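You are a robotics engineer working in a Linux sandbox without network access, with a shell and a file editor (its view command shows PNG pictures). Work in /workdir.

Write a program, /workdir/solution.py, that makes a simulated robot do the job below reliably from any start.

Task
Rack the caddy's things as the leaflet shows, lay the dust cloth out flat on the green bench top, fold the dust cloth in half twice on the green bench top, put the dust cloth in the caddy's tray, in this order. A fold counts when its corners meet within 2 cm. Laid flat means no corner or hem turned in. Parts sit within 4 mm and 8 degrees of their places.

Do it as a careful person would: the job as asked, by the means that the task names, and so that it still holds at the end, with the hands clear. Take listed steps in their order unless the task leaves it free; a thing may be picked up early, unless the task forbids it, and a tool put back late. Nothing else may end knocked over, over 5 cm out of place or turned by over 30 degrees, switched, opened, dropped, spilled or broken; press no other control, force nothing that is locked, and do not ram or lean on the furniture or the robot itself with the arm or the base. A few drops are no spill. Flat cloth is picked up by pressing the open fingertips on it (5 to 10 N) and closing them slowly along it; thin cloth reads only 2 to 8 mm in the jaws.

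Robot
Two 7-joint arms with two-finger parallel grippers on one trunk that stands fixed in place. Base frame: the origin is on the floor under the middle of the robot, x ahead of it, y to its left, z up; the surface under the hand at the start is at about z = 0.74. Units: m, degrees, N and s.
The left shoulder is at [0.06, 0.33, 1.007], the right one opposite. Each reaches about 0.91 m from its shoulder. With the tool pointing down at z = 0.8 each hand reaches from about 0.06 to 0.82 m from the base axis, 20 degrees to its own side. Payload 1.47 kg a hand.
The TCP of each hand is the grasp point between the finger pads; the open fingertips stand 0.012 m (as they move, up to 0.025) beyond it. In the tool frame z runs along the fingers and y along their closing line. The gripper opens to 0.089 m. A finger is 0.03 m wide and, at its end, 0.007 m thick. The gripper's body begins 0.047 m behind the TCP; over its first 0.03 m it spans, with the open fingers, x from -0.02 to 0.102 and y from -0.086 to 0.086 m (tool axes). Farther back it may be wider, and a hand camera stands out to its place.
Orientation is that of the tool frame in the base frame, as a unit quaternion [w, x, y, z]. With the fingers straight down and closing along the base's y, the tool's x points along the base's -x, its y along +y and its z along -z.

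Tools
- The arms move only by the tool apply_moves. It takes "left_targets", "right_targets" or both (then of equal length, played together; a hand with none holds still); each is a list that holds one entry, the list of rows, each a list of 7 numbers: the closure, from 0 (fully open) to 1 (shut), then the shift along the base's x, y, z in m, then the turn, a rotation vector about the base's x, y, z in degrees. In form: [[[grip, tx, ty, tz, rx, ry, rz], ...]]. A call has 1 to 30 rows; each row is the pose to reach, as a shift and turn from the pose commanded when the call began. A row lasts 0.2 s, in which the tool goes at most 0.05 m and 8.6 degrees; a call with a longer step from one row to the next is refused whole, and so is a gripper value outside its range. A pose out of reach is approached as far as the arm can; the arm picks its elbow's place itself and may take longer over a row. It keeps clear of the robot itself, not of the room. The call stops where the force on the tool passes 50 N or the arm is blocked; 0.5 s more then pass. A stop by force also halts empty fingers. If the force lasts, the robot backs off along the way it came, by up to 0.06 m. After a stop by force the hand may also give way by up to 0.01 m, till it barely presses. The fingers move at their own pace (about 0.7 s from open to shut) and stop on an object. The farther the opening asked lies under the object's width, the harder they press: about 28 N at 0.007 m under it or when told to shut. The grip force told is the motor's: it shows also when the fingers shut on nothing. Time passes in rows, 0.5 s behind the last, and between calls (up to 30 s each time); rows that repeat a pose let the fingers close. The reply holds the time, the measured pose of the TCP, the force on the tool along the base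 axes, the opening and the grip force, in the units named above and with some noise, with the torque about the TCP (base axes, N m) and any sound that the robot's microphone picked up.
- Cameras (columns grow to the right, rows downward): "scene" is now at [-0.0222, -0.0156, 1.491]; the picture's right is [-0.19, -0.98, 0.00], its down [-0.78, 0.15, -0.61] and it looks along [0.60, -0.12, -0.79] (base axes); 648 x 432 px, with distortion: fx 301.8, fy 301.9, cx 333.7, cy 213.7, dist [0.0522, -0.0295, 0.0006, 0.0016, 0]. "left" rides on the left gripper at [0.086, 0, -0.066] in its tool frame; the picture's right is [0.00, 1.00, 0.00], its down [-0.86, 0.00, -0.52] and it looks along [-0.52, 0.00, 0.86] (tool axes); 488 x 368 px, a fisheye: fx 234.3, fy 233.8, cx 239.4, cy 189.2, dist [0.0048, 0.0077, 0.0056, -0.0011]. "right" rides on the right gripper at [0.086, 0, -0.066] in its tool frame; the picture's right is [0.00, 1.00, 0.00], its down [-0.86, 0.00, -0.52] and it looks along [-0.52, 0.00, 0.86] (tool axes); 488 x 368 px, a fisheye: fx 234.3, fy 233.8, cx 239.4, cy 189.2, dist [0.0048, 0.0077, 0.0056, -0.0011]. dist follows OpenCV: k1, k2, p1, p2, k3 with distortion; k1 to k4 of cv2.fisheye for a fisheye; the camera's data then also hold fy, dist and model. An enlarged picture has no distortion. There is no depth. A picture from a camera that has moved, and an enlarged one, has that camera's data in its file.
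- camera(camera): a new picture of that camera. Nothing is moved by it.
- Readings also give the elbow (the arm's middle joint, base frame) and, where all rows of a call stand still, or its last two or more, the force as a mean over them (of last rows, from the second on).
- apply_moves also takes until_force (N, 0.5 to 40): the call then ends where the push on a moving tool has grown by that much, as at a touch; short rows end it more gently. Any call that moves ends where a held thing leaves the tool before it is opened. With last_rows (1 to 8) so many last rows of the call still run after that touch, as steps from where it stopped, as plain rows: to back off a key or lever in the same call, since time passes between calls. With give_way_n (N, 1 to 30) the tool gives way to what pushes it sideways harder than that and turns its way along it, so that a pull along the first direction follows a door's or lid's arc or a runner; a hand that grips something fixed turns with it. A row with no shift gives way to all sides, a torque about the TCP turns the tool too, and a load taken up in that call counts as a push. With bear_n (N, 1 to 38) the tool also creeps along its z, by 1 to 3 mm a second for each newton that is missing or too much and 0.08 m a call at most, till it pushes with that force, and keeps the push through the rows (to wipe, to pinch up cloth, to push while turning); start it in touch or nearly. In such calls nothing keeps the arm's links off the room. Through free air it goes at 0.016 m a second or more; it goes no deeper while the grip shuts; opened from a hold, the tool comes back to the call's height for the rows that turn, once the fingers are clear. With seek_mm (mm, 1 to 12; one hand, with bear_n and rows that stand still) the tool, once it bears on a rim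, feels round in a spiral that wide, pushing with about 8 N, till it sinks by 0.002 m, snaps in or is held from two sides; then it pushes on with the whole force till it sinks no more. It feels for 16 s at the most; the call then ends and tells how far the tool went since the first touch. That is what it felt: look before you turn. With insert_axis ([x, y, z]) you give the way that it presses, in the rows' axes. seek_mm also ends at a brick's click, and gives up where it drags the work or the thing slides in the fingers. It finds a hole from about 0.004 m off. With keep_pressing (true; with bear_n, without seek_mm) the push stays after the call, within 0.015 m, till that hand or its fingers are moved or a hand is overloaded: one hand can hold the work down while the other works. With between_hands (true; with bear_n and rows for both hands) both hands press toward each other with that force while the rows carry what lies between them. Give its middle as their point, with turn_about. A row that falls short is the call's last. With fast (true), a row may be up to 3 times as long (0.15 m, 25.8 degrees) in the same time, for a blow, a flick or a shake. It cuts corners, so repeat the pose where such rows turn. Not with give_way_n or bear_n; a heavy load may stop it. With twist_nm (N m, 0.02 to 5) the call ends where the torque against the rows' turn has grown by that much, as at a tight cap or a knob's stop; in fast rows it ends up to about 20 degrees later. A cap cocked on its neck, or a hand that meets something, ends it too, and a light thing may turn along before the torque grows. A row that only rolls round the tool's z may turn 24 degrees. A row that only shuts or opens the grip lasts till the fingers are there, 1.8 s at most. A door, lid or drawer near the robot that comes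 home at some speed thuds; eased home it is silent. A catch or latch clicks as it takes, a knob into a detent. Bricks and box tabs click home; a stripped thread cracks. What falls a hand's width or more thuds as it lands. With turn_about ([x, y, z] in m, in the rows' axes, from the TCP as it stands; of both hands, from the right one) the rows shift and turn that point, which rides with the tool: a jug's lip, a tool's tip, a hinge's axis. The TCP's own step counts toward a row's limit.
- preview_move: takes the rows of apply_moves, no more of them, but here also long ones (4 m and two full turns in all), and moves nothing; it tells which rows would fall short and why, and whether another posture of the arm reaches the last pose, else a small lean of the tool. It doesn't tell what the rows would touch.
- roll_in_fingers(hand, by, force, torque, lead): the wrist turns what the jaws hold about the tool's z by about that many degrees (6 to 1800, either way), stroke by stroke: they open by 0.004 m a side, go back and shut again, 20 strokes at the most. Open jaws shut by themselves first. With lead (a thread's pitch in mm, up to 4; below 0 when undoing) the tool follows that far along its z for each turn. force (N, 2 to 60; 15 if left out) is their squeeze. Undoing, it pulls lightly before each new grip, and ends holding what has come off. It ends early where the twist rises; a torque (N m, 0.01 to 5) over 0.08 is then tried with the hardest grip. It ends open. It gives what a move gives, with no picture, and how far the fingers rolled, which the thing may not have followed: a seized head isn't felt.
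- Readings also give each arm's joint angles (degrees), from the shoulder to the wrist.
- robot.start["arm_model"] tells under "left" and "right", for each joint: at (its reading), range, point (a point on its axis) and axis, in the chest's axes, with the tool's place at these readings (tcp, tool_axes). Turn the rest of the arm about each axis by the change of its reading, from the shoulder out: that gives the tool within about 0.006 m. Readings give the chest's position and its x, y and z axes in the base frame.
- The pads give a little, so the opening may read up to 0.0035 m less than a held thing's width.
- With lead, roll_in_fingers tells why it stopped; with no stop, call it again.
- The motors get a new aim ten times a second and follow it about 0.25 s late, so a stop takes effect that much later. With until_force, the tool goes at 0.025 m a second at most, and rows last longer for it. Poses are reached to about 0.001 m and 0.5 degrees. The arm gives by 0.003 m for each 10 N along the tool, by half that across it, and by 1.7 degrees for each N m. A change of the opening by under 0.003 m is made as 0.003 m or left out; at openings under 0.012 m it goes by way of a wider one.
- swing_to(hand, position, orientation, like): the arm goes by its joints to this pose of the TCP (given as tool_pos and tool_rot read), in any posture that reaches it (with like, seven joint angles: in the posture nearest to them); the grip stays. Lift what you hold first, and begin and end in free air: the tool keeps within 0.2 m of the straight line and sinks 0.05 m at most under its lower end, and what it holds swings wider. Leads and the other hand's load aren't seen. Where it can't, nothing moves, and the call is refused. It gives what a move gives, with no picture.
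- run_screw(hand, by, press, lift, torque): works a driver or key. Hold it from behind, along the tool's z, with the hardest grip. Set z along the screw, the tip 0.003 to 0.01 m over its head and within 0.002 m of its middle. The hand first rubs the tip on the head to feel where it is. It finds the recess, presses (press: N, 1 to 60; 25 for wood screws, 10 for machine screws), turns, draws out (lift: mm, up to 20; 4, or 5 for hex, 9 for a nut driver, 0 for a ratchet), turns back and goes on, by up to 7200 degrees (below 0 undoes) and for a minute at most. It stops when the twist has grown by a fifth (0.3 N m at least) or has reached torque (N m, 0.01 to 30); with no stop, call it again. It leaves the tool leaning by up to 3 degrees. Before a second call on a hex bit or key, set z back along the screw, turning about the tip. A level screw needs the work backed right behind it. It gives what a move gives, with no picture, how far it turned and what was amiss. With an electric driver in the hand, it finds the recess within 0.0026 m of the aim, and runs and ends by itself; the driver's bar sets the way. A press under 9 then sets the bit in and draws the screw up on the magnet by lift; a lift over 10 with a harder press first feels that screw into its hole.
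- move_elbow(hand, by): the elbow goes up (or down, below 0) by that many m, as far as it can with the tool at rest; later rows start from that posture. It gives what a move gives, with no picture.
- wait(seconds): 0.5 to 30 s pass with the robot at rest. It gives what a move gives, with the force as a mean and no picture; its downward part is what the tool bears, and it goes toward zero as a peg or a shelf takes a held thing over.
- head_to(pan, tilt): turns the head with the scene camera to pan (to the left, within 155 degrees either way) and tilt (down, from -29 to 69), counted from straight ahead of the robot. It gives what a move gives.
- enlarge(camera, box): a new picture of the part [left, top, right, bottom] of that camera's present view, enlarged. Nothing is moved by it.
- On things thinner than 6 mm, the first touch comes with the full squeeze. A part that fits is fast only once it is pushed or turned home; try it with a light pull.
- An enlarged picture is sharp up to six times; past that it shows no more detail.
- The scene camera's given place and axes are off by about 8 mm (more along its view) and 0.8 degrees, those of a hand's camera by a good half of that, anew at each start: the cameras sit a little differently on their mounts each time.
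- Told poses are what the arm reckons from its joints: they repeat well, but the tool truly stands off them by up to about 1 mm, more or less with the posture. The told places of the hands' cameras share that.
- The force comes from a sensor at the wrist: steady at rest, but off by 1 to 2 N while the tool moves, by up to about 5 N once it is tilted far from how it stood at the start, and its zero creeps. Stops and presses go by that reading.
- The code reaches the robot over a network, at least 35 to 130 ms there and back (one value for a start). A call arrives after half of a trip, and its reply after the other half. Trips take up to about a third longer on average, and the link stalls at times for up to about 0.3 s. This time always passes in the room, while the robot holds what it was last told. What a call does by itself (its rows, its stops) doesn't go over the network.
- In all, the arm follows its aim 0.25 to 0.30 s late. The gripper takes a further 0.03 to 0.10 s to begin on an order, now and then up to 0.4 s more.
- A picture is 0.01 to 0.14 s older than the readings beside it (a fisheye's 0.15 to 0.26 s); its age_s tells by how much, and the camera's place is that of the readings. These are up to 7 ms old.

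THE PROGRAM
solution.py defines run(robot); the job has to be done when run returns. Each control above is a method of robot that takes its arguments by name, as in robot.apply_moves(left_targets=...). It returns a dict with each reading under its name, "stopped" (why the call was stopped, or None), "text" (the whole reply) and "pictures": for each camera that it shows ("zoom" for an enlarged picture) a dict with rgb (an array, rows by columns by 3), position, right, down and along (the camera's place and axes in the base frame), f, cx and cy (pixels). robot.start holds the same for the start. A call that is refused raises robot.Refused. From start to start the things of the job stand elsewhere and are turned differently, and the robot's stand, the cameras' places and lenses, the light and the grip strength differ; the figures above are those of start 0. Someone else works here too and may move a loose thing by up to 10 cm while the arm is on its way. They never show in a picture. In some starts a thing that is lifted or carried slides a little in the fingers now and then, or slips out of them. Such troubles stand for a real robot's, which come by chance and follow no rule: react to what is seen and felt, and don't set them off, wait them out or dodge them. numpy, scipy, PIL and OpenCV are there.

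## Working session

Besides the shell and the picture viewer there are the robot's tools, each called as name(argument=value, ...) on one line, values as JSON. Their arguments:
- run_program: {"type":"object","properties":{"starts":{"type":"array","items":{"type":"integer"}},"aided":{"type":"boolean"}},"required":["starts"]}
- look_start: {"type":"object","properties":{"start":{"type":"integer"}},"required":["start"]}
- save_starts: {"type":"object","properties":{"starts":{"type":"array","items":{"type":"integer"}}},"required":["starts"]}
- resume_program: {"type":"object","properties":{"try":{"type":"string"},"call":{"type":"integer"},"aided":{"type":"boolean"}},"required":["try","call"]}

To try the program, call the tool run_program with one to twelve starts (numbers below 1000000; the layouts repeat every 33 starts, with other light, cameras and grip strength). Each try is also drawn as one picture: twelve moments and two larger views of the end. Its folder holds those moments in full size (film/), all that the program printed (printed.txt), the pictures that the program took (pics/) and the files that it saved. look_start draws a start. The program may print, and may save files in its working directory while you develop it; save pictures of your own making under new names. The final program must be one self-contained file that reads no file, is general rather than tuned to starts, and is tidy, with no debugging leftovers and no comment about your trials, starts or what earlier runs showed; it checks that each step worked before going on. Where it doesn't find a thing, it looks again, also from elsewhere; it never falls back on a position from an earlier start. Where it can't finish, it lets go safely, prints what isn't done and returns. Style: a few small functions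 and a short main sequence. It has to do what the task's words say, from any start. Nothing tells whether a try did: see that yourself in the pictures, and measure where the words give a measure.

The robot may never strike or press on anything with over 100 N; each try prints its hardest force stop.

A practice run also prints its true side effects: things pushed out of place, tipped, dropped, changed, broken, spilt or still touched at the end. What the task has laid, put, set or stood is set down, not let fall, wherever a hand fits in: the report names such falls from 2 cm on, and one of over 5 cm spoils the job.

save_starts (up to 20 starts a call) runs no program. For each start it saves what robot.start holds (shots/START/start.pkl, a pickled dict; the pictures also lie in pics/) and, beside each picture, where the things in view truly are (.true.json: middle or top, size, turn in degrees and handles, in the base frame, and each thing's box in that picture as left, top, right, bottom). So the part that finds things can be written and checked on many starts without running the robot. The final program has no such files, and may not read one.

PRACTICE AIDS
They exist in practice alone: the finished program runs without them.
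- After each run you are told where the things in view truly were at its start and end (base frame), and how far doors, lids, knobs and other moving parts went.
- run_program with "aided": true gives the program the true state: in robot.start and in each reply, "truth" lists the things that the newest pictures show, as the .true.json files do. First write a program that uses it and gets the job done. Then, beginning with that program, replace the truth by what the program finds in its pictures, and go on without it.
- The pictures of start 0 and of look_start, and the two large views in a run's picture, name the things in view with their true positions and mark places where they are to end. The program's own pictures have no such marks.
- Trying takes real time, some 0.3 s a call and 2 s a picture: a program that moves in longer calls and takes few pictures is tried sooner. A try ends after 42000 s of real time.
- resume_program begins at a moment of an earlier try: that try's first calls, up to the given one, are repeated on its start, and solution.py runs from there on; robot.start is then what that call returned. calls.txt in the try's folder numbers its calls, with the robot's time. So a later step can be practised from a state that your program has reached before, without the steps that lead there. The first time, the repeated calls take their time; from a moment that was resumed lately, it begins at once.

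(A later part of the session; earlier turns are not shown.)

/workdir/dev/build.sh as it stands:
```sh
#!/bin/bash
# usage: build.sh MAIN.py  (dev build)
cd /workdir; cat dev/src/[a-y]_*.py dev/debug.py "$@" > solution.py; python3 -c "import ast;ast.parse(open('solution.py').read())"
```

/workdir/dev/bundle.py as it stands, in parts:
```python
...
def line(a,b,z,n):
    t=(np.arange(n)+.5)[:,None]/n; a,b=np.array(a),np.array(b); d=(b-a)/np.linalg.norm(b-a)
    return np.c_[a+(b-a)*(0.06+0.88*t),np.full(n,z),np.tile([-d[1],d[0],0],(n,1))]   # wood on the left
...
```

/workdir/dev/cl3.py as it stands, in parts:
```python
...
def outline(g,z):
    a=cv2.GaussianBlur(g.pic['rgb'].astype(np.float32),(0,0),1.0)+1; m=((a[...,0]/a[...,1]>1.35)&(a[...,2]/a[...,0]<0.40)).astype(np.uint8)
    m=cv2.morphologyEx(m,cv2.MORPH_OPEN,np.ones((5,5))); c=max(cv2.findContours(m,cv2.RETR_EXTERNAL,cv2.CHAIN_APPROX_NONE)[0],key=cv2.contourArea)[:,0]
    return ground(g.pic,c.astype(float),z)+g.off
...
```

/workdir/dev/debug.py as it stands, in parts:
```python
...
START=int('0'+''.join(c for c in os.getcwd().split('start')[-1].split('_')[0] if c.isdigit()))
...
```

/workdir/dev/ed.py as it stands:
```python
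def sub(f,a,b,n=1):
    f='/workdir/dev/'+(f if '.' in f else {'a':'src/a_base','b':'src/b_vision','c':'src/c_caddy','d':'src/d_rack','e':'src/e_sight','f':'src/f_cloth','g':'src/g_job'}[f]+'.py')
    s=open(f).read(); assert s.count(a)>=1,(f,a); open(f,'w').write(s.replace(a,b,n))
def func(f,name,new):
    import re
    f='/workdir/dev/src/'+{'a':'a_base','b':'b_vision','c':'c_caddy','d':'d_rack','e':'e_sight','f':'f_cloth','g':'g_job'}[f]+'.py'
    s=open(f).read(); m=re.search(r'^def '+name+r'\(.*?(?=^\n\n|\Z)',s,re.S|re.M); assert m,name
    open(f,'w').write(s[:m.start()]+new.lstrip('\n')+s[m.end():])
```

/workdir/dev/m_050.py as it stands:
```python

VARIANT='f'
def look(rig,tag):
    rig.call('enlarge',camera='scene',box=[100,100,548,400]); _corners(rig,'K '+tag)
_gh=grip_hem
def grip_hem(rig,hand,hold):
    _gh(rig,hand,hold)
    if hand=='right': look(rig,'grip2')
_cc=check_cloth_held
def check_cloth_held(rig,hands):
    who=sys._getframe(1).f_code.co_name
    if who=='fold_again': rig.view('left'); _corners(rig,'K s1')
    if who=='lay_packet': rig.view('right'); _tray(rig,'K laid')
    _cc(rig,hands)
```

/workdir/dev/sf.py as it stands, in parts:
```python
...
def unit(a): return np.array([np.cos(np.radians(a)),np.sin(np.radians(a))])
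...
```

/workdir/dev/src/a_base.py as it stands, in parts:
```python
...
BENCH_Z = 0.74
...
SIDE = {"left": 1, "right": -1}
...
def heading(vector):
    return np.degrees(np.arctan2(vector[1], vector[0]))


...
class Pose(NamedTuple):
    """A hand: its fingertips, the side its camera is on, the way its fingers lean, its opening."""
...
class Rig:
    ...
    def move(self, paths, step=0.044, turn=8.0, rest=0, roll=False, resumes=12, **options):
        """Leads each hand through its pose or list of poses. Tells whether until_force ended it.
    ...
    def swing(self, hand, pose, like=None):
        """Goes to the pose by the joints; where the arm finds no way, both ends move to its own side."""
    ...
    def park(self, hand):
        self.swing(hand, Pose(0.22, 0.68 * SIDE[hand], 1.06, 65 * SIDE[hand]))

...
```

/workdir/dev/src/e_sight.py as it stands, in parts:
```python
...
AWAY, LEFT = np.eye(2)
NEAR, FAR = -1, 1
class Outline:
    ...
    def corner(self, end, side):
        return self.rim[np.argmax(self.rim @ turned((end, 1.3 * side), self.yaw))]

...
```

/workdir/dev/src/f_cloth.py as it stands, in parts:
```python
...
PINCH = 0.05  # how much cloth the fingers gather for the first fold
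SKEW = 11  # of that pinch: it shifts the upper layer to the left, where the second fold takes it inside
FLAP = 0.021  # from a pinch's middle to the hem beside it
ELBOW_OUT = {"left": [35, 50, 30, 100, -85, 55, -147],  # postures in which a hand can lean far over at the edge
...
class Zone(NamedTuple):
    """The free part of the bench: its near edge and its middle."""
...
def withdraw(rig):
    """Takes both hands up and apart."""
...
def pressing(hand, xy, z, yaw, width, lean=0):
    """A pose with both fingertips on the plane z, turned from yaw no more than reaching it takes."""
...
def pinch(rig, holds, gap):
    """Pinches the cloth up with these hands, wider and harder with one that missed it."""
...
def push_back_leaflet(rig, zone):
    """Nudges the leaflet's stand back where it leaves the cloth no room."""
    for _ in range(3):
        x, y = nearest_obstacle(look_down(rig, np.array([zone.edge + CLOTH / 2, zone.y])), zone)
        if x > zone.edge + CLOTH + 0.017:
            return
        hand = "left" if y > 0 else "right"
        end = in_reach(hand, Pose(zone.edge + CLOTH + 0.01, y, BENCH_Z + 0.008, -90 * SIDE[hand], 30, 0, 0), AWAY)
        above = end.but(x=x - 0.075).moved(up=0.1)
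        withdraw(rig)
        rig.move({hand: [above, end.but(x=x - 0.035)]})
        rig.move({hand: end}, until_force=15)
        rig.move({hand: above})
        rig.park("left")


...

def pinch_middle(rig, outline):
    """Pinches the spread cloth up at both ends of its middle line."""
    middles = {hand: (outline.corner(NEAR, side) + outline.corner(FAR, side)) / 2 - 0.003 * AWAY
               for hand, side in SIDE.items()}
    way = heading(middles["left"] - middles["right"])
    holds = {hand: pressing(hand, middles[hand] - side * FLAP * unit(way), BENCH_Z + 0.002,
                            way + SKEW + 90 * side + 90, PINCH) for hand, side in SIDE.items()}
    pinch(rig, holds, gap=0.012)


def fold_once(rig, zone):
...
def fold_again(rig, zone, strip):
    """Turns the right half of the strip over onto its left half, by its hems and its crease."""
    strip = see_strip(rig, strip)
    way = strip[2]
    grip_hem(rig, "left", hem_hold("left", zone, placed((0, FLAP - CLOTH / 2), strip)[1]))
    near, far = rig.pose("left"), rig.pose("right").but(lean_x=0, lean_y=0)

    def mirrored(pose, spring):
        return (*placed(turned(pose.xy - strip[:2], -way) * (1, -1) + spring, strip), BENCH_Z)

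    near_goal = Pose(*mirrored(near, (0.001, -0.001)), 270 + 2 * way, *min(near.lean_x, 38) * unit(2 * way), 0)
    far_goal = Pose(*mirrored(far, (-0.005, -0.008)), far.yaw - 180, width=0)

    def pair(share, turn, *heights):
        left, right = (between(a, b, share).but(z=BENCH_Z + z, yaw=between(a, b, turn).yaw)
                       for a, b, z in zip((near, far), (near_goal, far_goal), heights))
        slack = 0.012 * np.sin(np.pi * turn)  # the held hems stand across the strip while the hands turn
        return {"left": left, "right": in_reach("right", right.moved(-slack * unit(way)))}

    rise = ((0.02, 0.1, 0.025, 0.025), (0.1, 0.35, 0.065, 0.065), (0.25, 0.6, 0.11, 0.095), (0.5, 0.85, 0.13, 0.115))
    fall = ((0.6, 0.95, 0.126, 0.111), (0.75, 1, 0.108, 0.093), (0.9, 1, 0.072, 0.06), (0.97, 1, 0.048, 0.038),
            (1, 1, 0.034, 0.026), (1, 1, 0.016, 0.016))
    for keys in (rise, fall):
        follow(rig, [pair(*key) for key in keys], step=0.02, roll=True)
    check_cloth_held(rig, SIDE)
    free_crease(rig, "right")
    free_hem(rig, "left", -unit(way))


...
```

```bash
cd /workdir/dev; cp src/f_cloth.py f_cloth_058.py; cat > l.py <<'EOF'
from ed import *
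sub('f','SKEW = 11  # of that pinch: it shifts the upper layer to the left, where the second fold takes it inside\n',
 'SHORTER = {"left": 0.003, "right": 0.0065}  # the upper half, whose hem creeps forward as it is laid and gripped\n')
func('f','pinch_middle','''
def pinch_middle(rig, outline):
    """Pinches the spread cloth up at both ends of its middle line."""
    middles = {hand: (outline.corner(NEAR, side) + outline.corner(FAR, side)) / 2 - SHORTER[hand] * AWAY
               for hand, side in SIDE.items()}
    way = heading(middles["left"] - middles["right"])
    holds = {hand: pressing(hand, middles[hand] - side * FLAP * unit(way), BENCH_Z + 0.002, way + 90 * side + 90, PINCH)
             for hand, side in SIDE.items()}
    pinch(rig, holds, gap=0.012)
''')
sub('f','mirrored(near, (0.001, -0.001))','mirrored(near, (-0.004, -0.006))')
sub('f','mirrored(far, (-0.005, -0.008))','mirrored(far, (-0.007, -0.013))')
EOF
./py l.py; cat debug.py | head -120; cat kc.sh; cat kcheck.py | head -60
```

```text
import os,sys
np.set_printoptions(suppress=True,precision=4,linewidth=200)
START=int('0'+''.join(c for c in os.getcwd().split('start')[-1].split('_')[0] if c.isdigit()))
X0=[0]; SCORES=[]
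def note(*a): print(*[round(float(x),4) if isinstance(x,(float,np.floating)) else x for x in a])
def _log(s,tag='',hands=('right',)):
    r=s.readings; print(f"{tag} t={r['t']}",*[f"{h[0]}:{np.round(s.pose(h)[:3],4).tolist()} {np.round(s.pose(h)[3:6]).tolist()} F{r[h+'_contact_force']} T{r[h+'_torque']} w{r[h+'_gripper_width']} g{r[h+'_grip_force']}" for h in hands],r.get('sound',''))
def _true(s,n): return [t for t in s.readings.get('truth',[]) if t['name']==n]
def _items(s): return [t for t in s.readings.get('truth',[]) if any(w in t['name'] for w in('pot','tape','sleeve','sponge')) and 'goal' not in t['name']]
def _audit(s,sv):
    print('survey t',s.readings['t'],'racked',len(sv.racked),'loose',len(sv.loose),sv.frame)
    T=_true(s,"caddy's tray")
    if T:
        f=np.r_[T[0]['top'][:2],T[0]['yaw']]; print('  cerr',((sv.frame-f)[:2]*1000).round(1),round(wrap(sv.frame[2]-f[2]),1),'items',' '.join(f"{t['name'][:2]}{tuple(int(round(x)) for x in turned(t['centre'][:2]-f[:2],-f[2])*1000)}".replace(' ','')+(f"T{t['tilt']}z{round((t['centre'][2]-.746)*1000)}" if t['tilt']>3 else "") for t in sorted(_items(s),key=lambda t:t['name'])))
        for th,sp in sv.loose.items():
            c=[t for t in _items(s) if all(w in t['name'] for w in th.name.split())]
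            e=min([distance(t['centre'][:2],sp[:2]) for t in c],default=9)
            if e>0.006: print('NOTE WRONG',th.name,round(e,4))
def _corners(s,tag):
    T=_true(s,'dust cloth')
    if T:
        C=np.array(T[0]['own_corners']); x0=X0[0]
        print(' ',tag,'true',((C-[x0,0,.74])*1000).round().astype(int).tolist(),'top',T[0]['top_z'],'open',T[0]['lies_open'],'spread',round(1000*max(distance(a[:2],b[:2]) for a in C for b in C)))
def _seen(s,o):
    print('seen t',s.readings['t'],'c',((o.centre-[X0[0],0])*1000).round(),'size',(o.size*1000).round(),'yaw',round(o.yaw,1),'area',round(o.area/CLOTH**2,3),'dent',round(o.dent()*1000)); _corners(s,'')
def _tray(s,tag):
    T=_true(s,'dust cloth'); K=_true(s,"caddy's tray")
    if T and K:
        C=np.array(T[0]['own_corners']); L=np.c_[turned(C[:,:2]-K[0]['top'][:2],-K[0]['yaw']),C[:,2]-.746]
        print(tag,'t',s.readings['t'],'true',(L*1000).round().astype(int).tolist(),'top',T[0]['top_z'],'open',T[0]['lies_open'],'spread',round(1000*max(distance(a,b) for a in C for b in C)))
def after(name,owner=None):
    def deco(hook):
        old=getattr(owner,name) if owner else globals()[name]
        def wrapped(*a,**k):
            try: r=old(*a,**k)
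            except Failed as e:
                if not hasattr(e,'told'): e.told=1; print('FAILED in',name,e)
                raise
            hook(r,*a,**k); return r
        setattr(owner,name,wrapped) if owner else globals().__setitem__(name,wrapped)
    return deco
RIG=[0]
@after('__init__',Rig)
def _(r,s,robot):
    RIG[0]=s
    if '/runs/' in os.getcwd(): sys.stdout=open('log.txt','w',buffering=1)
    note('VARIANT',globals().get('VARIANT',0)); T=_true(s,'green bench top'); X0[0]=T[0]['top'][0]-.32 if T else 0
@after('call',Rig)
def _(r,s,tool,**k):
    if r.get('stopped') and 'as much as' not in r['stopped']: print('STOPPED',r['stopped'][:120])
@after('move',Rig)
def _(r,s,paths,*a,**k):
    if not k.get('until_force') and not k.get('bear_n'):
        for h,p in paths.items():
            p=Pose(*np.atleast_2d(p)[-1]); q=s.pose(h); e=distance(p[:3],q[:3]); t=np.degrees((p.rotation*q.rotation.inv()).magnitude())
            if e>0.008 or t>2: print('SHORT',h,sys._getframe(2).f_code.co_name,np.round(p,3),round(e,3),round(t),s.readings[h+'_joint angles'])
@after('__init__',Survey)
def _(r,sv,*a): _audit(RIG[0],sv)
@after('calibrate')
def _(r,s,g): note('mount',s.mounts['right']*1000)
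@after('take')
def _(r,s,thing,sv): _log(s,f'take {thing.name} {r}')
@after('insert')
def _(r,s,thing,seat): _log(s,'insert ok' if r else 'PUT BACK' if s.holds('right',thing.width) else 'LOST')
@after('rack_things')
def _(r,s,sv,e): note('RACKED',s.readings['t'])
@after('clear_zone')
def _(r,s,sv,e): note('zone',*r[0],'true',X0[0])
@after('nearest_obstacle')
def _(r,v,z): note('nudged' if r[0]<=z.edge+CLOTH+.017 else 'foot',r-[X0[0],0])
@after('pinch')
def _(r,s,holds,gap): _log(s,'pinched',holds)
@after('hang_and_lay')
def _(r,s,z): note('taut')
@after('see_cloth')
def _(r,s,z): _seen(s,r)
@after('spread_cloth')
def _(r,s,z): note('FLAT')
@after('see_corner')
def _(r,s,strip,side,turn): print('corner',side,turn,((r[0]-[X0[0],0])*1000).round(1).tolist())
@after('see_strip')
def _(r,s,strip): note('strip',np.r_[r[:2]-[X0[0],0],r[2]],'guess',np.r_[strip[:2]-[X0[0],0],strip[2]],'corners [0 0]'); _corners(s,'peek')
@after('grip_hem')
def _(r,s,hand,hold): _log(s,'hem',[hand])
@after('see_packet')
def _(r,s,z): _seen(s,r)
@after('fold_twice')
def _(r,s,z,o): note('FOLD2')
@after('draw_to_edge')
def _(r,s,z): note('PUSHED')
@after('stow_packet')
def _(r,s,z,sv): _tray(s,'INTRAY')
@after('set_down')
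def _(r,s): note('NOTE set down')
_run=run
def run(robot):
    _run(robot); s=RIG[0]; s.view('scene'); _tray(s,'HOME')
def peek(s,xy,r,z=0.76):
    if not hasattr(s,'head'): s.head=s.view('scene')
    X=np.r_[xy,z]; u,v=s.head.pixels(X); k=302*r/distance(X,s.head.position)
    s.call('enlarge',camera='scene',box=[int(max(0,u-1.5*k)),int(max(0,v-k)),int(min(648,u+1.5*k)),int(min(432,v+k))]); _corners(s,'peek')

def closeup(s,xy,r):
    u,v=s.view('right').pixels(np.r_[xy,.745]); u=np.clip(u,r,488-r); v=np.clip(v,r,368-r)
    with suppress(Failed): s.call('enlarge',camera='right',box=[int(u-r),int(v-r),int(u+r),int(v+r)])
@after('fold_twice')
def _(r,s,z,o): closeup(s,r.centre,70)
@after('stow_packet')
def _(r,s,z,sv): closeup(s,r.frame[:2],80)
#!/bin/bash
cd /workdir/dev; seq 0 32 | xargs -P8 -n1 ./py kcheck.py /workdir/dev/pc.py 2>&1| grep -v "bad 0\|PRESS\|call 7 \|push_back\|VARIANT\|^[A-Z0-9]*$\|^zone\|^foot\|^nudged\|^taut\|^strip\|^RACKED" | cut -c1-110 | sed 's/call [0-9]*//; s/[0-9]* t [0-9]* calls.*/-/' | sort | uniq -c | sort -rn | head -${1:-12}
"""Kinematic check of solution.py with perception stubbed by the given patch file."""
import sys,os; sys.path.insert(0,'/workdir/dev')
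from fake import *
for i in map(int,sys.argv[2:]):
    os.makedirs(f'/tmp/f/start{i}',exist_ok=True);os.chdir(f'/tmp/f/start{i}');ns={};exec(open('/workdir/solution.py').read(),ns);f=Fake(i);ns['F']=f;exec(open(sys.argv[1]).read(),ns);ns['run'](f);print(i,'t',round(f.r['t']),'calls',f.calls,'bad',f.bad)
```

```bash
cd /workdir/dev; grep -n "nearest_obstacle" -A3 pc.py; ./build.sh /workdir/dev/m_050.py 2>&1 || (cd ..; dev/build.sh dev/m_050.py); cp pc.py pc2.py; cat >> pc2.py <<'EOF'

_N=[0]
def nearest_obstacle(view,zone):
    _N[0]+=1
    Y=[0.18,0.01,-0.01,-0.2][(START+_N[0])%4]
    return np.array([zone.edge+(0.31 if _N[0]<3 else 0.4), Y])
def do_job(rig):
    rig.park("left"); rig.park("right"); rig.swing("right",Pose(0.5,-0.3,0.95,0))
    edge=[0.25,0.35,0.4,0.45,0.5][START%5]
    push_back_leaflet(rig,Zone(edge,-0.02)); yield
EOF
seq 0 19 | xargs -P8 -n1 ./py kcheck.py /workdir/dev/pc2.py 2>&1 | grep -v VARIANT | cut -c1-200 | sort | uniq -c | sort -rn | head -40
```

```text
13:def nearest_obstacle(v,z):
14-    NO[0]+=1; Z[0]=z; return np.array([x0+(.33 if NO[0]==1 else .4),z.y+.1])
15-def init(s,v,c,half,z,yaw=0,darkest=0):
16-    who=sys._getframe(1).f_code.co_name; k=N[who]=N.get(who,-1)+1; s.area=.1
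      1 9 t 57 calls 24 bad 0
      1 8 t 56 calls 24 bad 0
      1 7 t 54 calls 24 bad 0
      1 6 t 55 calls 24 bad 0
      1 5 t 57 calls 24 bad 0
      1 4 t 56 calls 24 bad 0
      1 3 t 55 calls 24 bad 0
      1 2 t 55 calls 24 bad 0
      1 19 t 55 calls 24 bad 0
      1 18 t 56 calls 24 bad 0
      1 17 t 57 calls 24 bad 0
      1 16 t 55 calls 24 bad 0
      1 15 t 54 calls 24 bad 0
      1 14 t 56 calls 24 bad 0
      1 13 t 57 calls 24 bad 0
      1 12 t 55 calls 24 bad 0
      1 11 t 54 calls 24 bad 0
      1 10 t 56 calls 24 bad 0
      1 1 t 57 calls 24 bad 0
      1 0 t 56 calls 24 bad 0
```

```bash
cd /workdir/dev; cat > l.py <<'EOF'
from ed import *
sub('f','''        rig.move({hand: above})
        rig.park("left")''','''        rig.move({hand: above})
        withdraw(rig)
        rig.park("left")''')
EOF
./py l.py; cd ..; cat dev/build.sh; dev/build.sh dev/m_050.py; timeout 550 dev/kc.sh 300 | grep -v "^ *[0-9]* corner " | cut -c1-150 | head -30
```

```text
#!/bin/bash
# usage: build.sh MAIN.py  (dev build)
cd /workdir; cat dev/src/[a-y]_*.py dev/debug.py "$@" > solution.py; python3 -c "import ast;ast.parse(open('solution.py').read())"
      1 UNREACHABLE  left [0.25  0.108 0.805] 0.003 [ 20. -28.  39. 179. -33.   3. -13.]
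      1 ARMS CLOSE  0.122 ['fold_again', 'grip_hem', 'grip_hem']
      1 -
      1    in free_hem fold_again 6
```

run_program(starts=[679,673,674,692,650,651,652,653,654,655,656,657], aided=true)

```text
start 679: the program ran to its end; ended at 499 s after 250 calls; force stops 0; side effects: none; picture: runs/059_start679/film.png
truly, at the start (base frame, m): blue tester pot middle [0.523, -0.328, 0.774], turned -118.0 degrees; green tester pot middle [0.652, -0.396, 0.774], turned -118.0 degrees; red tester pot middle [0.584, -0.525, 0.774], turned -118.0 degrees; roller sleeve middle [0.52, -0.491, 0.796], turned 152.0 degrees; roller sleeve middle [0.455, -0.457, 0.796], turned 152.0 degrees; yellow edging tape middle [0.589, -0.445, 0.758], turned 152.0 degrees; purple edging tape middle [0.518, -0.408, 0.758], turned 152.0 degrees; sanding sponge middle [0.588, -0.362, 0.783], turned 62.0 degrees; dust cloth middle [0.611, 0.321, 0.757], its own corners [[0.735, 0.415, 0.745], [0.525, 0.434, 0.745], [0.475, 0.236, 0.755], [0.701, 0.208, 0.745]], 43% lying open; green bench top top [0.771, -0.02, 0.74], turned -90.0 degrees; caddy's tray top [0.554, -0.426, 0.746], turned 152.0 degrees; paint caddy middle [0.527, -0.477, 0.775], turned 152.0 degrees
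truly, at the end (base frame, m): blue tester pot middle [0.55, -0.59, 0.774], turned -25.0 degrees; green tester pot middle [0.486, -0.557, 0.774], turned -41.0 degrees; red tester pot middle [0.423, -0.522, 0.774], turned -70.0 degrees; roller sleeve middle [0.539, -0.649, 0.816], turned 155.0 degrees; roller sleeve middle [0.379, -0.564, 0.816], turned 155.0 degrees; yellow edging tape middle [0.491, -0.622, 0.778], turned 124.0 degrees; purple edging tape middle [0.491, -0.623, 0.802], turned 145.0 degrees; sanding sponge middle [0.433, -0.592, 0.783], turned 153.0 degrees; dust cloth middle [0.563, -0.416, 0.755], its own corners [[0.524, -0.316, 0.747], [0.521, -0.321, 0.748], [0.514, -0.318, 0.751], [0.52, -0.318, 0.754]], 25% lying open; green bench top top [0.771, -0.02, 0.74], turned -90.0 degrees; caddy's tray top [0.554, -0.426, 0.746], turned 152.0 degrees

start 673: the program ran to its end; ended at 507 s after 266 calls; force stops 0; side effects: none; picture: runs/059_start673/film.png
truly, at the start (base frame, m): blue tester pot middle [0.576, -0.315, 0.774], turned -71.0 degrees; green tester pot middle [0.714, -0.267, 0.774], turned -71.0 degrees; red tester pot middle [0.762, -0.405, 0.774], turned -71.0 degrees; roller sleeve middle [0.693, -0.429, 0.796], turned -161.0 degrees; roller sleeve middle [0.624, -0.453, 0.796], turned -161.0 degrees; yellow edging tape middle [0.707, -0.347, 0.758], turned -161.0 degrees; purple edging tape middle [0.631, -0.373, 0.758], turned -161.0 degrees; sanding sponge middle [0.645, -0.291, 0.783], turned 109.0 degrees; dust cloth middle [0.717, 0.252, 0.757], its own corners [[0.839, 0.35, 0.745], [0.629, 0.364, 0.745], [0.583, 0.165, 0.755], [0.81, 0.142, 0.745]], 43% lying open; green bench top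 top [0.821, -0.02, 0.74], turned -90.0 degrees; caddy's tray top [0.669, -0.36, 0.746], turned -161.0 degrees; paint caddy middle [0.688, -0.414, 0.775], turned -161.0 degrees; cloth tray middle [0.717, 0.25, 0.748], turned -95.0 degrees
truly, at the end (base frame, m): blue tester pot middle [0.782, -0.482, 0.774], turned 12.0 degrees; green tester pot middle [0.714, -0.505, 0.774], turned 2.0 degrees; red tester pot middle [0.645, -0.526, 0.774], turned -31.0 degrees; roller sleeve middle [0.817, -0.529, 0.816], turned -169.0 degrees; roller sleeve middle [0.646, -0.585, 0.816], turned -162.0 degrees; yellow edging tape middle [0.766, -0.547, 0.778], turned 166.0 degrees; purple edging tape middle [0.765, -0.547, 0.802], turned -172.0 degrees; sanding sponge middle [0.703, -0.568, 0.783], turned 18.0 degrees; dust cloth middle [0.674, -0.356, 0.756], its own corners [[0.718, -0.259, 0.747], [0.711, -0.264, 0.749], [0.719, -0.263, 0.749], [0.725, -0.27, 0.751]], 23% lying open; green bench top top [0.821, -0.02, 0.74], turned -90.0 degrees; caddy's tray top [0.668, -0.364, 0.746], turned -162.0 degrees

start 674: the program ran to its end; ended at 493 s after 258 calls; force stops 0; side effects: none; picture: runs/059_start674/film.png
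truly, at the start (base frame, m): blue tester pot middle [0.634, -0.597, 0.774], turned 94.0 degrees; green tester pot middle [0.488, -0.607, 0.774], turned 94.0 degrees; red tester pot middle [0.478, -0.462, 0.774], turned 94.0 degrees; roller sleeve middle [0.551, -0.457, 0.796], turned 4.0 degrees; roller sleeve middle [0.624, -0.452, 0.796], turned 4.0 degrees; yellow edging tape middle [0.516, -0.532, 0.758], turned 4.0 degrees; purple edging tape middle [0.596, -0.527, 0.758], turned 4.0 degrees; sanding sponge middle [0.561, -0.602, 0.783], turned -86.0 degrees; dust cloth middle [0.44, 0.289, 0.757], its own corners [[0.544, 0.405, 0.745], [0.335, 0.383, 0.745], [0.323, 0.18, 0.755], [0.55, 0.196, 0.745]], 43% lying open; green bench top top [0.571, 0.03, 0.74], turned -90.0 degrees; caddy's tray top [0.556, -0.53, 0.746], turned 4.0 degrees; cloth tray middle [0.441, 0.286, 0.748], turned -85.0 degrees; paint caddy middle [0.552, -0.473, 0.775], turned 4.0 degrees; leaflet middle [0.72, 0.08, 0.873], turned -94.0 degrees
truly, at the end (base frame, m): blue tester pot middle [0.473, -0.389, 0.774], turned 3.0 degrees; green tester pot middle [0.545, -0.384, 0.774], turned 19.0 degrees; red tester pot middle [0.617, -0.38, 0.774], turned 68.0 degrees; roller sleeve middle [0.452, -0.334, 0.816], turned 3.0 degrees; roller sleeve middle [0.632, -0.32, 0.816], turned 3.0 degrees; yellow edging tape middle [0.505, -0.33, 0.778], turned 58.0 degrees; purple edging tape middle [0.506, -0.33, 0.802], turned 24.0 degrees; sanding sponge middle [0.571, -0.325, 0.783], turned -176.0 degrees; dust cloth middle [0.553, -0.522, 0.754], its own corners [[0.467, -0.454, 0.747], [0.469, -0.463, 0.749], [0.469, -0.456, 0.75], [0.476, -0.451, 0.751]], 24% lying open; green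 bench top top [0.571, 0.03, 0.74], turned -90.0 degrees; caddy's tray top [0.556, -0.53, 0.746], turned 4.0 degrees

start 692: the program ran to its end; ended at 500 s after 262 calls; force stops 0; side effects: none; picture: runs/059_start692/film.png
truly, at the start (base frame, m): blue tester pot middle [0.469, -0.366, 0.774], turned -74.0 degrees; green tester pot middle [0.61, -0.325, 0.774], turned -74.0 degrees; red tester pot middle [0.651, -0.465, 0.774], turned -74.0 degrees; roller sleeve middle [0.58, -0.485, 0.796], turned -164.0 degrees; roller sleeve middle [0.51, -0.506, 0.796], turned -164.0 degrees; yellow edging tape middle [0.599, -0.404, 0.758], turned -164.0 degrees; purple edging tape middle [0.521, -0.427, 0.758], turned -164.0 degrees; sanding sponge middle [0.54, -0.345, 0.783], turned 106.0 degrees; dust cloth middle [0.523, 0.187, 0.757], its own corners [[0.638, 0.293, 0.745], [0.427, 0.291, 0.745], [0.396, 0.09, 0.755], [0.624, 0.084, 0.745]], 43% lying open; green bench top top [0.671, -0.12, 0.74], turned -90.0 degrees; caddy's tray top [0.56, -0.415, 0.746], turned -164.0 degrees; cloth tray middle [0.523, 0.185, 0.748], turned -91.0 degrees; paint caddy middle [0.576, -0.47, 0.775], turned -164.0 degrees; leaflet middle [0.827, -0.034, 0.873], turned -96.0 degrees
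truly, at the end (base frame, m): blue tester pot middle [0.671, -0.537, 0.774], turned 17.0 degrees; green tester pot middle [0.604, -0.558, 0.774], turned 10.0 degrees; red tester pot middle [0.536, -0.579, 0.774], turned -28.0 degrees; roller sleeve middle [0.534, -0.638, 0.816], turned -159.0 degrees; roller sleeve middle [0.705, -0.585, 0.816], turned -163.0 degrees; yellow edging tape middle [0.653, -0.602, 0.778], turned 168.0 degrees; purple edging tape middle [0.653, -0.602, 0.802], turned -170.0 degrees; sanding sponge middle [0.592, -0.622, 0.783], turned -163.0 degrees; dust cloth middle [0.572, -0.414, 0.755], its own corners [[0.612, -0.314, 0.747], [0.606, -0.317, 0.75], [0.607, -0.314, 0.751], [0.617, -0.328, 0.755]], 23% lying open; green bench top top [0.671, -0.12, 0.74], turned -90.0 degrees; caddy's tray top [0.56, -0.417, 0.746], turned -163.0 degrees

start 650: the program ran to its end; ended at 524 s after 266 calls; force stops 0; side effects: none; picture: runs/059_start650/film.png
truly, at the start (base frame, m): blue tester pot middle [0.722, -0.531, 0.774], turned 70.0 degrees; green tester pot middle [0.584, -0.481, 0.774], turned 70.0 degrees; red tester pot middle [0.634, -0.344, 0.774], turned 70.0 degrees; roller sleeve middle [0.703, -0.369, 0.796], turned -20.0 degrees; roller sleeve middle [0.771, -0.394, 0.796], turned -20.0 degrees; yellow edging tape middle [0.64, -0.424, 0.758], turned -20.0 degrees; purple edging tape middle [0.716, -0.451, 0.758], turned -20.0 degrees; sanding sponge middle [0.653, -0.506, 0.783], turned -110.0 degrees; dust cloth middle [0.64, 0.154, 0.757], its own corners [[0.772, 0.238, 0.745], [0.564, 0.274, 0.745], [0.498, 0.081, 0.755], [0.721, 0.035, 0.745]], 43% lying open; green bench top top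 [0.771, -0.12, 0.74], turned -90.0 degrees; caddy's tray top [0.678, -0.437, 0.746], turned -20.0 degrees; cloth tray middle [0.64, 0.152, 0.748], turned -101.0 degrees
truly, at the end (base frame, m): blue tester pot middle [0.657, -0.277, 0.774], turned -19.0 degrees; green tester pot middle [0.725, -0.302, 0.774], turned -13.0 degrees; red tester pot middle [0.794, -0.328, 0.774], turned 39.0 degrees; roller sleeve middle [0.66, -0.218, 0.816], turned -22.0 degrees; roller sleeve middle [0.83, -0.281, 0.816], turned -19.0 degrees; yellow edging tape middle [0.711, -0.237, 0.778], turned 28.0 degrees; purple edging tape middle [0.712, -0.237, 0.802], turned -2.0 degrees; sanding sponge middle [0.772, -0.26, 0.783], turned -20.0 degrees; dust cloth middle [0.69, -0.437, 0.759], its own corners [[0.648, -0.396, 0.747], [0.638, -0.345, 0.747], [0.626, -0.342, 0.748], [0.63, -0.339, 0.75]], 24% lying open; green bench top top [0.771, -0.12, 0.74], turned -90.0 degrees; caddy's tray top [0.675, -0.439, 0.746], turned -20.0 degrees

start 651: the program ran to its end; ended at 505 s after 261 calls; force stops 0; side effects: none; picture: runs/059_start651/film.png
truly, at the start (base frame, m): blue tester pot middle [0.62, -0.74, 0.774], turned 59.0 degrees; green tester pot middle [0.495, -0.665, 0.774], turned 59.0 degrees; red tester pot middle [0.57, -0.54, 0.774], turned 59.0 degrees; roller sleeve middle [0.632, -0.577, 0.796], turned -31.0 degrees; roller sleeve middle [0.695, -0.615, 0.796], turned -31.0 degrees; yellow edging tape middle [0.56, -0.619, 0.758], turned -31.0 degrees; purple edging tape middle [0.629, -0.661, 0.758], turned -31.0 degrees; sanding sponge middle [0.557, -0.703, 0.783], turned -121.0 degrees; dust cloth middle [0.733, 0.254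, 0.757], its own corners [[0.849, 0.359, 0.745], [0.639, 0.36, 0.745], [0.605, 0.159, 0.755], [0.833, 0.15, 0.745]], 42% lying open; green bench top top [0.771, -0.12, 0.74], turned -90.0 degrees; caddy's tray top [0.595, -0.64, 0.746], turned -31.0 degrees
truly, at the end (base frame, m): blue tester pot middle [0.606, -0.479, 0.774], turned -30.0 degrees; green tester pot middle [0.668, -0.516, 0.774], turned -22.0 degrees; red tester pot middle [0.73, -0.553, 0.774], turned 34.0 degrees; roller sleeve middle [0.62, -0.421, 0.816], turned -31.0 degrees; roller sleeve middle [0.774, -0.514, 0.816], turned -30.0 degrees; yellow edging tape middle [0.666, -0.448, 0.778], turned 20.0 degrees; purple edging tape middle [0.666, -0.448, 0.802], turned -13.0 degrees; sanding sponge middle [0.723, -0.482, 0.783], turned -31.0 degrees; dust cloth middle [0.604, -0.634, 0.756], its own corners [[0.561, -0.529, 0.747], [0.561, -0.536, 0.75], [0.563, -0.537, 0.753], [0.574, -0.545, 0.754]], 22% lying open; green bench top top [0.771, -0.12, 0.74], turned -90.0 degrees; caddy's tray top [0.594, -0.642, 0.746], turned -31.0 degrees

start 652: the program ran to its end; ended at 565 s after 296 calls; force stops 0; side effects: none; picture: runs/059_start652/film.png
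truly, at the start (base frame, m): blue tester pot middle [0.608, -0.199, 0.774], turned -99.0 degrees; green tester pot middle [0.753, -0.222, 0.774], turned -99.0 degrees; red tester pot middle [0.73, -0.366, 0.774], turned -99.0 degrees; roller sleeve middle [0.658, -0.355, 0.796], turned 171.0 degrees; roller sleeve middle [0.586, -0.343, 0.796], turned 171.0 degrees; yellow edging tape middle [0.709, -0.289, 0.758], turned 171.0 degrees; purple edging tape middle [0.629, -0.276, 0.758], turned 171.0 degrees; sanding sponge middle [0.68, -0.21, 0.783], turned 81.0 degrees; dust cloth middle [0.714, 0.413, 0.757], its own corners [[0.841, 0.505, 0.745], [0.631, 0.528, 0.745], [0.577, 0.331, 0.755], [0.802, 0.299, 0.745]], 43% lying open; green bench top top [0.821, 0.03, 0.74], turned -90.0 degrees; caddy's tray top [0.669, -0.282, 0.746], turned 171.0 degrees
truly, at the end (base frame, m): blue tester pot middle [0.718, -0.443, 0.774], turned -7.0 degrees; green tester pot middle [0.647, -0.432, 0.774], turned -15.0 degrees; red tester pot middle [0.578, -0.421, 0.774], turned -53.0 degrees; roller sleeve middle [0.728, -0.5, 0.816], turned 169.0 degrees; roller sleeve middle [0.552, -0.473, 0.816], turned 175.0 degrees; yellow edging tape middle [0.674, -0.493, 0.778], turned 143.0 degrees; purple edging tape middle [0.674, -0.493, 0.802], turned 165.0 degrees; sanding sponge middle [0.612, -0.484, 0.783], turned -9.0 degrees; dust cloth middle [0.673, -0.272, 0.752], its own corners [[0.602, -0.185, 0.747], [0.602, -0.192, 0.749], [0.6, -0.19, 0.751], [0.617, -0.187, 0.756]], 26% lying open; green bench top top [0.821, 0.03, 0.74], turned -90.0 degrees; caddy's tray top [0.67, -0.286, 0.746], turned 172.0 degrees

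start 653: the program ran to its end; ended at 594 s after 302 calls; force stops 0; side effects: none; picture: runs/059_start653/film.png
truly, at the start (base frame, m): blue tester pot middle [0.507, -0.251, 0.774], turned 4.0 degrees; green tester pot middle [0.496, -0.105, 0.774], turned 4.0 degrees; red tester pot middle [0.642, -0.095, 0.774], turned 4.0 degrees; roller sleeve middle [0.647, -0.168, 0.796], turned -86.0 degrees; roller sleeve middle [0.652, -0.24, 0.796], turned -86.0 degrees; yellow edging tape middle [0.571, -0.133, 0.758], turned -86.0 degrees; purple edging tape middle [0.577, -0.213, 0.758], turned -86.0 degrees; sanding sponge middle [0.501, -0.178, 0.783], turned -176.0 degrees; dust cloth middle [0.643, 0.312, 0.757], its own corners [[0.699, 0.457, 0.745], [0.51, 0.363, 0.745], [0.571, 0.168, 0.755], [0.778, 0.263, 0.745]], 43% lying open; green bench top top [0.721, 0.03, 0.74], turned -90.0 degrees; caddy's tray top [0.574, -0.173, 0.746], turned -86.0 degrees; cloth tray middle [0.644, 0.31, 0.748], turned -65.0 degrees; paint caddy middle [0.631, -0.169, 0.775], turned -86.0 degrees
truly, at the end (base frame, m): blue tester pot middle [0.709, -0.099, 0.774], turned 93.0 degrees; green tester pot middle [0.715, -0.171, 0.774], turned 86.0 degrees; red tester pot middle [0.718, -0.243, 0.774], turned -95.0 degrees; roller sleeve middle [0.775, -0.257, 0.816], turned -83.0 degrees; roller sleeve middle [0.765, -0.078, 0.816], turned -76.0 degrees; yellow edging tape middle [0.769, -0.132, 0.778], turned -112.0 degrees; purple edging tape middle [0.769, -0.132, 0.802], turned -90.0 degrees; sanding sponge middle [0.774, -0.198, 0.783], turned -87.0 degrees; dust cloth middle [0.576, -0.17, 0.754], its own corners [[0.491, -0.103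, 0.747], [0.492, -0.114, 0.749], [0.489, -0.116, 0.75], [0.49, -0.109, 0.752]], 25% lying open; green bench top top [0.721, 0.03, 0.74], turned -90.0 degrees; caddy's tray top [0.568, -0.178, 0.746], turned -87.0 degrees

start 654: the program ran to its end; ended at 533 s after 266 calls; force stops 0; side effects: none; picture: runs/059_start654/film.png
truly, at the start (base frame, m): blue tester pot middle [0.552, -0.232, 0.774], turned -120.0 degrees; green tester pot middle [0.679, -0.304, 0.774], turned -120.0 degrees; red tester pot middle [0.607, -0.431, 0.774], turned -120.0 degrees; roller sleeve middle [0.543, -0.395, 0.796], turned 150.0 degrees; roller sleeve middle [0.48, -0.359, 0.796], turned 150.0 degrees; yellow edging tape middle [0.614, -0.351, 0.758], turned 150.0 degrees; purple edging tape middle [0.544, -0.311, 0.758], turned 150.0 degrees; sanding sponge middle [0.615, -0.268, 0.783], turned 60.0 degrees; dust cloth middle [0.653, 0.314, 0.757], its own corners [[0.779, 0.406, 0.745], [0.569, 0.428, 0.745], [0.516, 0.231, 0.755], [0.742, 0.2, 0.745]], 43% lying open; green bench top top [0.671, -0.02, 0.74], turned -90.0 degrees; caddy's tray top [0.579, -0.331, 0.746], turned 150.0 degrees; paint caddy middle [0.551, -0.381, 0.775], turned 150.0 degrees; cloth tray middle [0.653, 0.311, 0.748], turned -97.0 degrees
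truly, at the end (base frame, m): blue tester pot middle [0.568, -0.502, 0.774], turned -30.0 degrees; green tester pot middle [0.508, -0.467, 0.774], turned -42.0 degrees; red tester pot middle [0.445, -0.431, 0.774], turned -77.0 degrees; roller sleeve middle [0.402, -0.47, 0.816], turned 151.0 degrees; roller sleeve middle [0.557, -0.56, 0.816], turned 151.0 degrees; yellow edging tape middle [0.511, -0.534, 0.778], turned 121.0 degrees; purple edging tape middle [0.511, -0.534, 0.802], turned 141.0 degrees; sanding sponge middle [0.453, -0.502, 0.783], turned -30.0 degrees; dust cloth middle [0.582, -0.328, 0.757], its own corners [[0.542, -0.233, 0.747], [0.54, -0.233, 0.749], [0.546, -0.22, 0.747], [0.553, -0.23, 0.753]], 25% lying open; green bench top top [0.671, -0.02, 0.74], turned -90.0 degrees; caddy's tray top [0.58, -0.338, 0.746], turned 150.0 degrees

start 655: the program ran to its end; ended at 483 s after 256 calls; force stops 0; side effects: none; picture: runs/059_start655/film.png
truly, at the start (base frame, m): blue tester pot middle [0.708, -0.55, 0.774], turned 101.0 degrees; green tester pot middle [0.565, -0.579, 0.774], turned 101.0 degrees; red tester pot middle [0.536, -0.435, 0.774], turned 101.0 degrees; roller sleeve middle [0.608, -0.421, 0.796], turned 11.0 degrees; roller sleeve middle [0.68, -0.407, 0.796], turned 11.0 degrees; yellow edging tape middle [0.583, -0.501, 0.758], turned 11.0 degrees; purple edging tape middle [0.662, -0.485, 0.758], turned 11.0 degrees; sanding sponge middle [0.637, -0.564, 0.783], turned -79.0 degrees; dust cloth middle [0.626, 0.422, 0.757], its own corners [[0.735, 0.534, 0.745], [0.525, 0.522, 0.745], [0.504, 0.319, 0.755], [0.732, 0.325, 0.745]], 43% lying open; green bench top top [0.721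, 0.08, 0.74], turned -90.0 degrees; caddy's tray top [0.622, -0.493, 0.746], turned 11.0 degrees; paint caddy middle [0.611, -0.437, 0.775], turned 11.0 degrees; leaflet middle [0.828, 0.054, 0.873], turned -102.0 degrees; cloth tray middle [0.626, 0.42, 0.748], turned -88.0 degrees
truly, at the end (base frame, m): blue tester pot middle [0.525, -0.362, 0.774], turned 13.0 degrees; green tester pot middle [0.595, -0.347, 0.774], turned 22.0 degrees; red tester pot middle [0.665, -0.334, 0.774], turned 78.0 degrees; roller sleeve middle [0.495, -0.311, 0.816], turned 13.0 degrees; roller sleeve middle [0.671, -0.276, 0.816], turned 13.0 degrees; yellow edging tape middle [0.549, -0.3, 0.778], turned 58.0 degrees; purple edging tape middle [0.549, -0.3, 0.802], turned 30.0 degrees; sanding sponge middle [0.614, -0.287, 0.783], turned 11.0 degrees; dust cloth middle [0.622, -0.482, 0.756], its own corners [[0.532, -0.422, 0.747], [0.529, -0.43, 0.749], [0.531, -0.423, 0.752], [0.544, -0.415, 0.752]], 24% lying open; green bench top top [0.721, 0.08, 0.74], turned -90.0 degrees; caddy's tray top [0.623, -0.493, 0.746], turned 11.0 degrees

start 656: the program ran to its end; ended at 574 s after 311 calls; force stops 0; side effects: none; picture: runs/059_start656/film.png
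truly, at the start (base frame, m): blue tester pot middle [0.651, -0.517, 0.774], turned 36.0 degrees; green tester pot middle [0.566, -0.398, 0.774], turned 36.0 degrees; red tester pot middle [0.685, -0.313, 0.774], turned 36.0 degrees; roller sleeve middle [0.727, -0.372, 0.796], turned -54.0 degrees; roller sleeve middle [0.77, -0.432, 0.796], turned -54.0 degrees; yellow edging tape middle [0.644, -0.382, 0.758], turned -54.0 degrees; purple edging tape middle [0.691, -0.448, 0.758], turned -54.0 degrees; sanding sponge middle [0.609, -0.458, 0.783], turned -144.0 degrees; dust cloth middle [0.658, 0.351, 0.757], its own corners [[0.757, 0.471, 0.745], [0.549, 0.441, 0.745], [0.545, 0.237, 0.755], [0.772, 0.262, 0.745]], 43% lying open; green bench top top [0.821, 0.03, 0.74], turned -90.0 degrees; caddy's tray top [0.668, -0.415, 0.746], turned -54.0 degrees; cloth tray middle [0.659, 0.349, 0.748], turned -83.0 degrees
truly, at the end (base frame, m): blue tester pot middle [0.736, -0.265, 0.774], turned -64.0 degrees; green tester pot middle [0.779, -0.322, 0.774], turned -48.0 degrees; red tester pot middle [0.822, -0.38, 0.774], turned -64.0 degrees; roller sleeve middle [0.878, -0.361, 0.816], turned -46.0 degrees; roller sleeve middle [0.77, -0.217, 0.816], turned -49.0 degrees; yellow edging tape middle [0.803, -0.26, 0.778], turned 1.0 degrees; purple edging tape middle [0.803, -0.261, 0.802], turned -43.0 degrees; sanding sponge middle [0.841, -0.312, 0.783], turned -53.0 degrees; dust cloth middle [0.674, -0.404, 0.751], its own corners [[0.682, -0.291, 0.747], [0.677, -0.297, 0.749], [0.677, -0.295, 0.751], [0.684, -0.299, 0.753]], 27% lying open; green bench top top [0.821, 0.03, 0.74], turned -90.0 degrees; caddy's tray top [0.663, -0.41, 0.746], turned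 -53.0 degrees

start 657: the program ran to its end; ended at 521 s after 279 calls; force stops 0; side effects: none; picture: runs/059_start657/film.png
truly, at the start (base frame, m): blue tester pot middle [0.819, -0.493, 0.774], turned 131.0 degrees; green tester pot middle [0.709, -0.59, 0.774], turned 131.0 degrees; red tester pot middle [0.613, -0.48, 0.774], turned 131.0 degrees; roller sleeve middle [0.668, -0.432, 0.796], turned 41.0 degrees; roller sleeve middle [0.723, -0.384, 0.796], turned 41.0 degrees; yellow edging tape middle [0.686, -0.513, 0.758], turned 41.0 degrees; purple edging tape middle [0.746, -0.46, 0.758], turned 41.0 degrees; sanding sponge middle [0.764, -0.542, 0.783], turned -49.0 degrees; dust cloth middle [0.573, 0.283, 0.757], its own corners [[0.652, 0.418, 0.745], [0.451, 0.356, 0.745], [0.479, 0.154, 0.755], [0.698, 0.213, 0.745]], 43% lying open; green bench top top [0.671, 0.03, 0.74], turned -90.0 degrees; caddy's tray top [0.716, -0.487, 0.746], turned 41.0 degrees; cloth tray middle [0.573, 0.281, 0.748], turned -74.0 degrees
truly, at the end (base frame, m): blue tester pot middle [0.56, -0.422, 0.774], turned 45.0 degrees; green tester pot middle [0.613, -0.374, 0.774], turned 58.0 degrees; red tester pot middle [0.667, -0.326, 0.774], turned 110.0 degrees; roller sleeve middle [0.511, -0.393, 0.816], turned 40.0 degrees; roller sleeve middle [0.644, -0.273, 0.816], turned 41.0 degrees; yellow edging tape middle [0.549, -0.357, 0.778], turned 95.0 degrees; purple edging tape middle [0.55, -0.357, 0.802], turned 68.0 degrees; sanding sponge middle [0.598, -0.312, 0.783], turned -138.0 degrees; dust cloth middle [0.706, -0.484, 0.757], its own corners [[0.606, -0.467, 0.747], [0.613, -0.476, 0.749], [0.602, -0.485, 0.749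], [0.611, -0.487, 0.754]], 23% lying open; green bench top top [0.671, 0.03, 0.74], turned -90.0 degrees; caddy's tray top [0.713, -0.484, 0.746], turned 42.0 degrees
```

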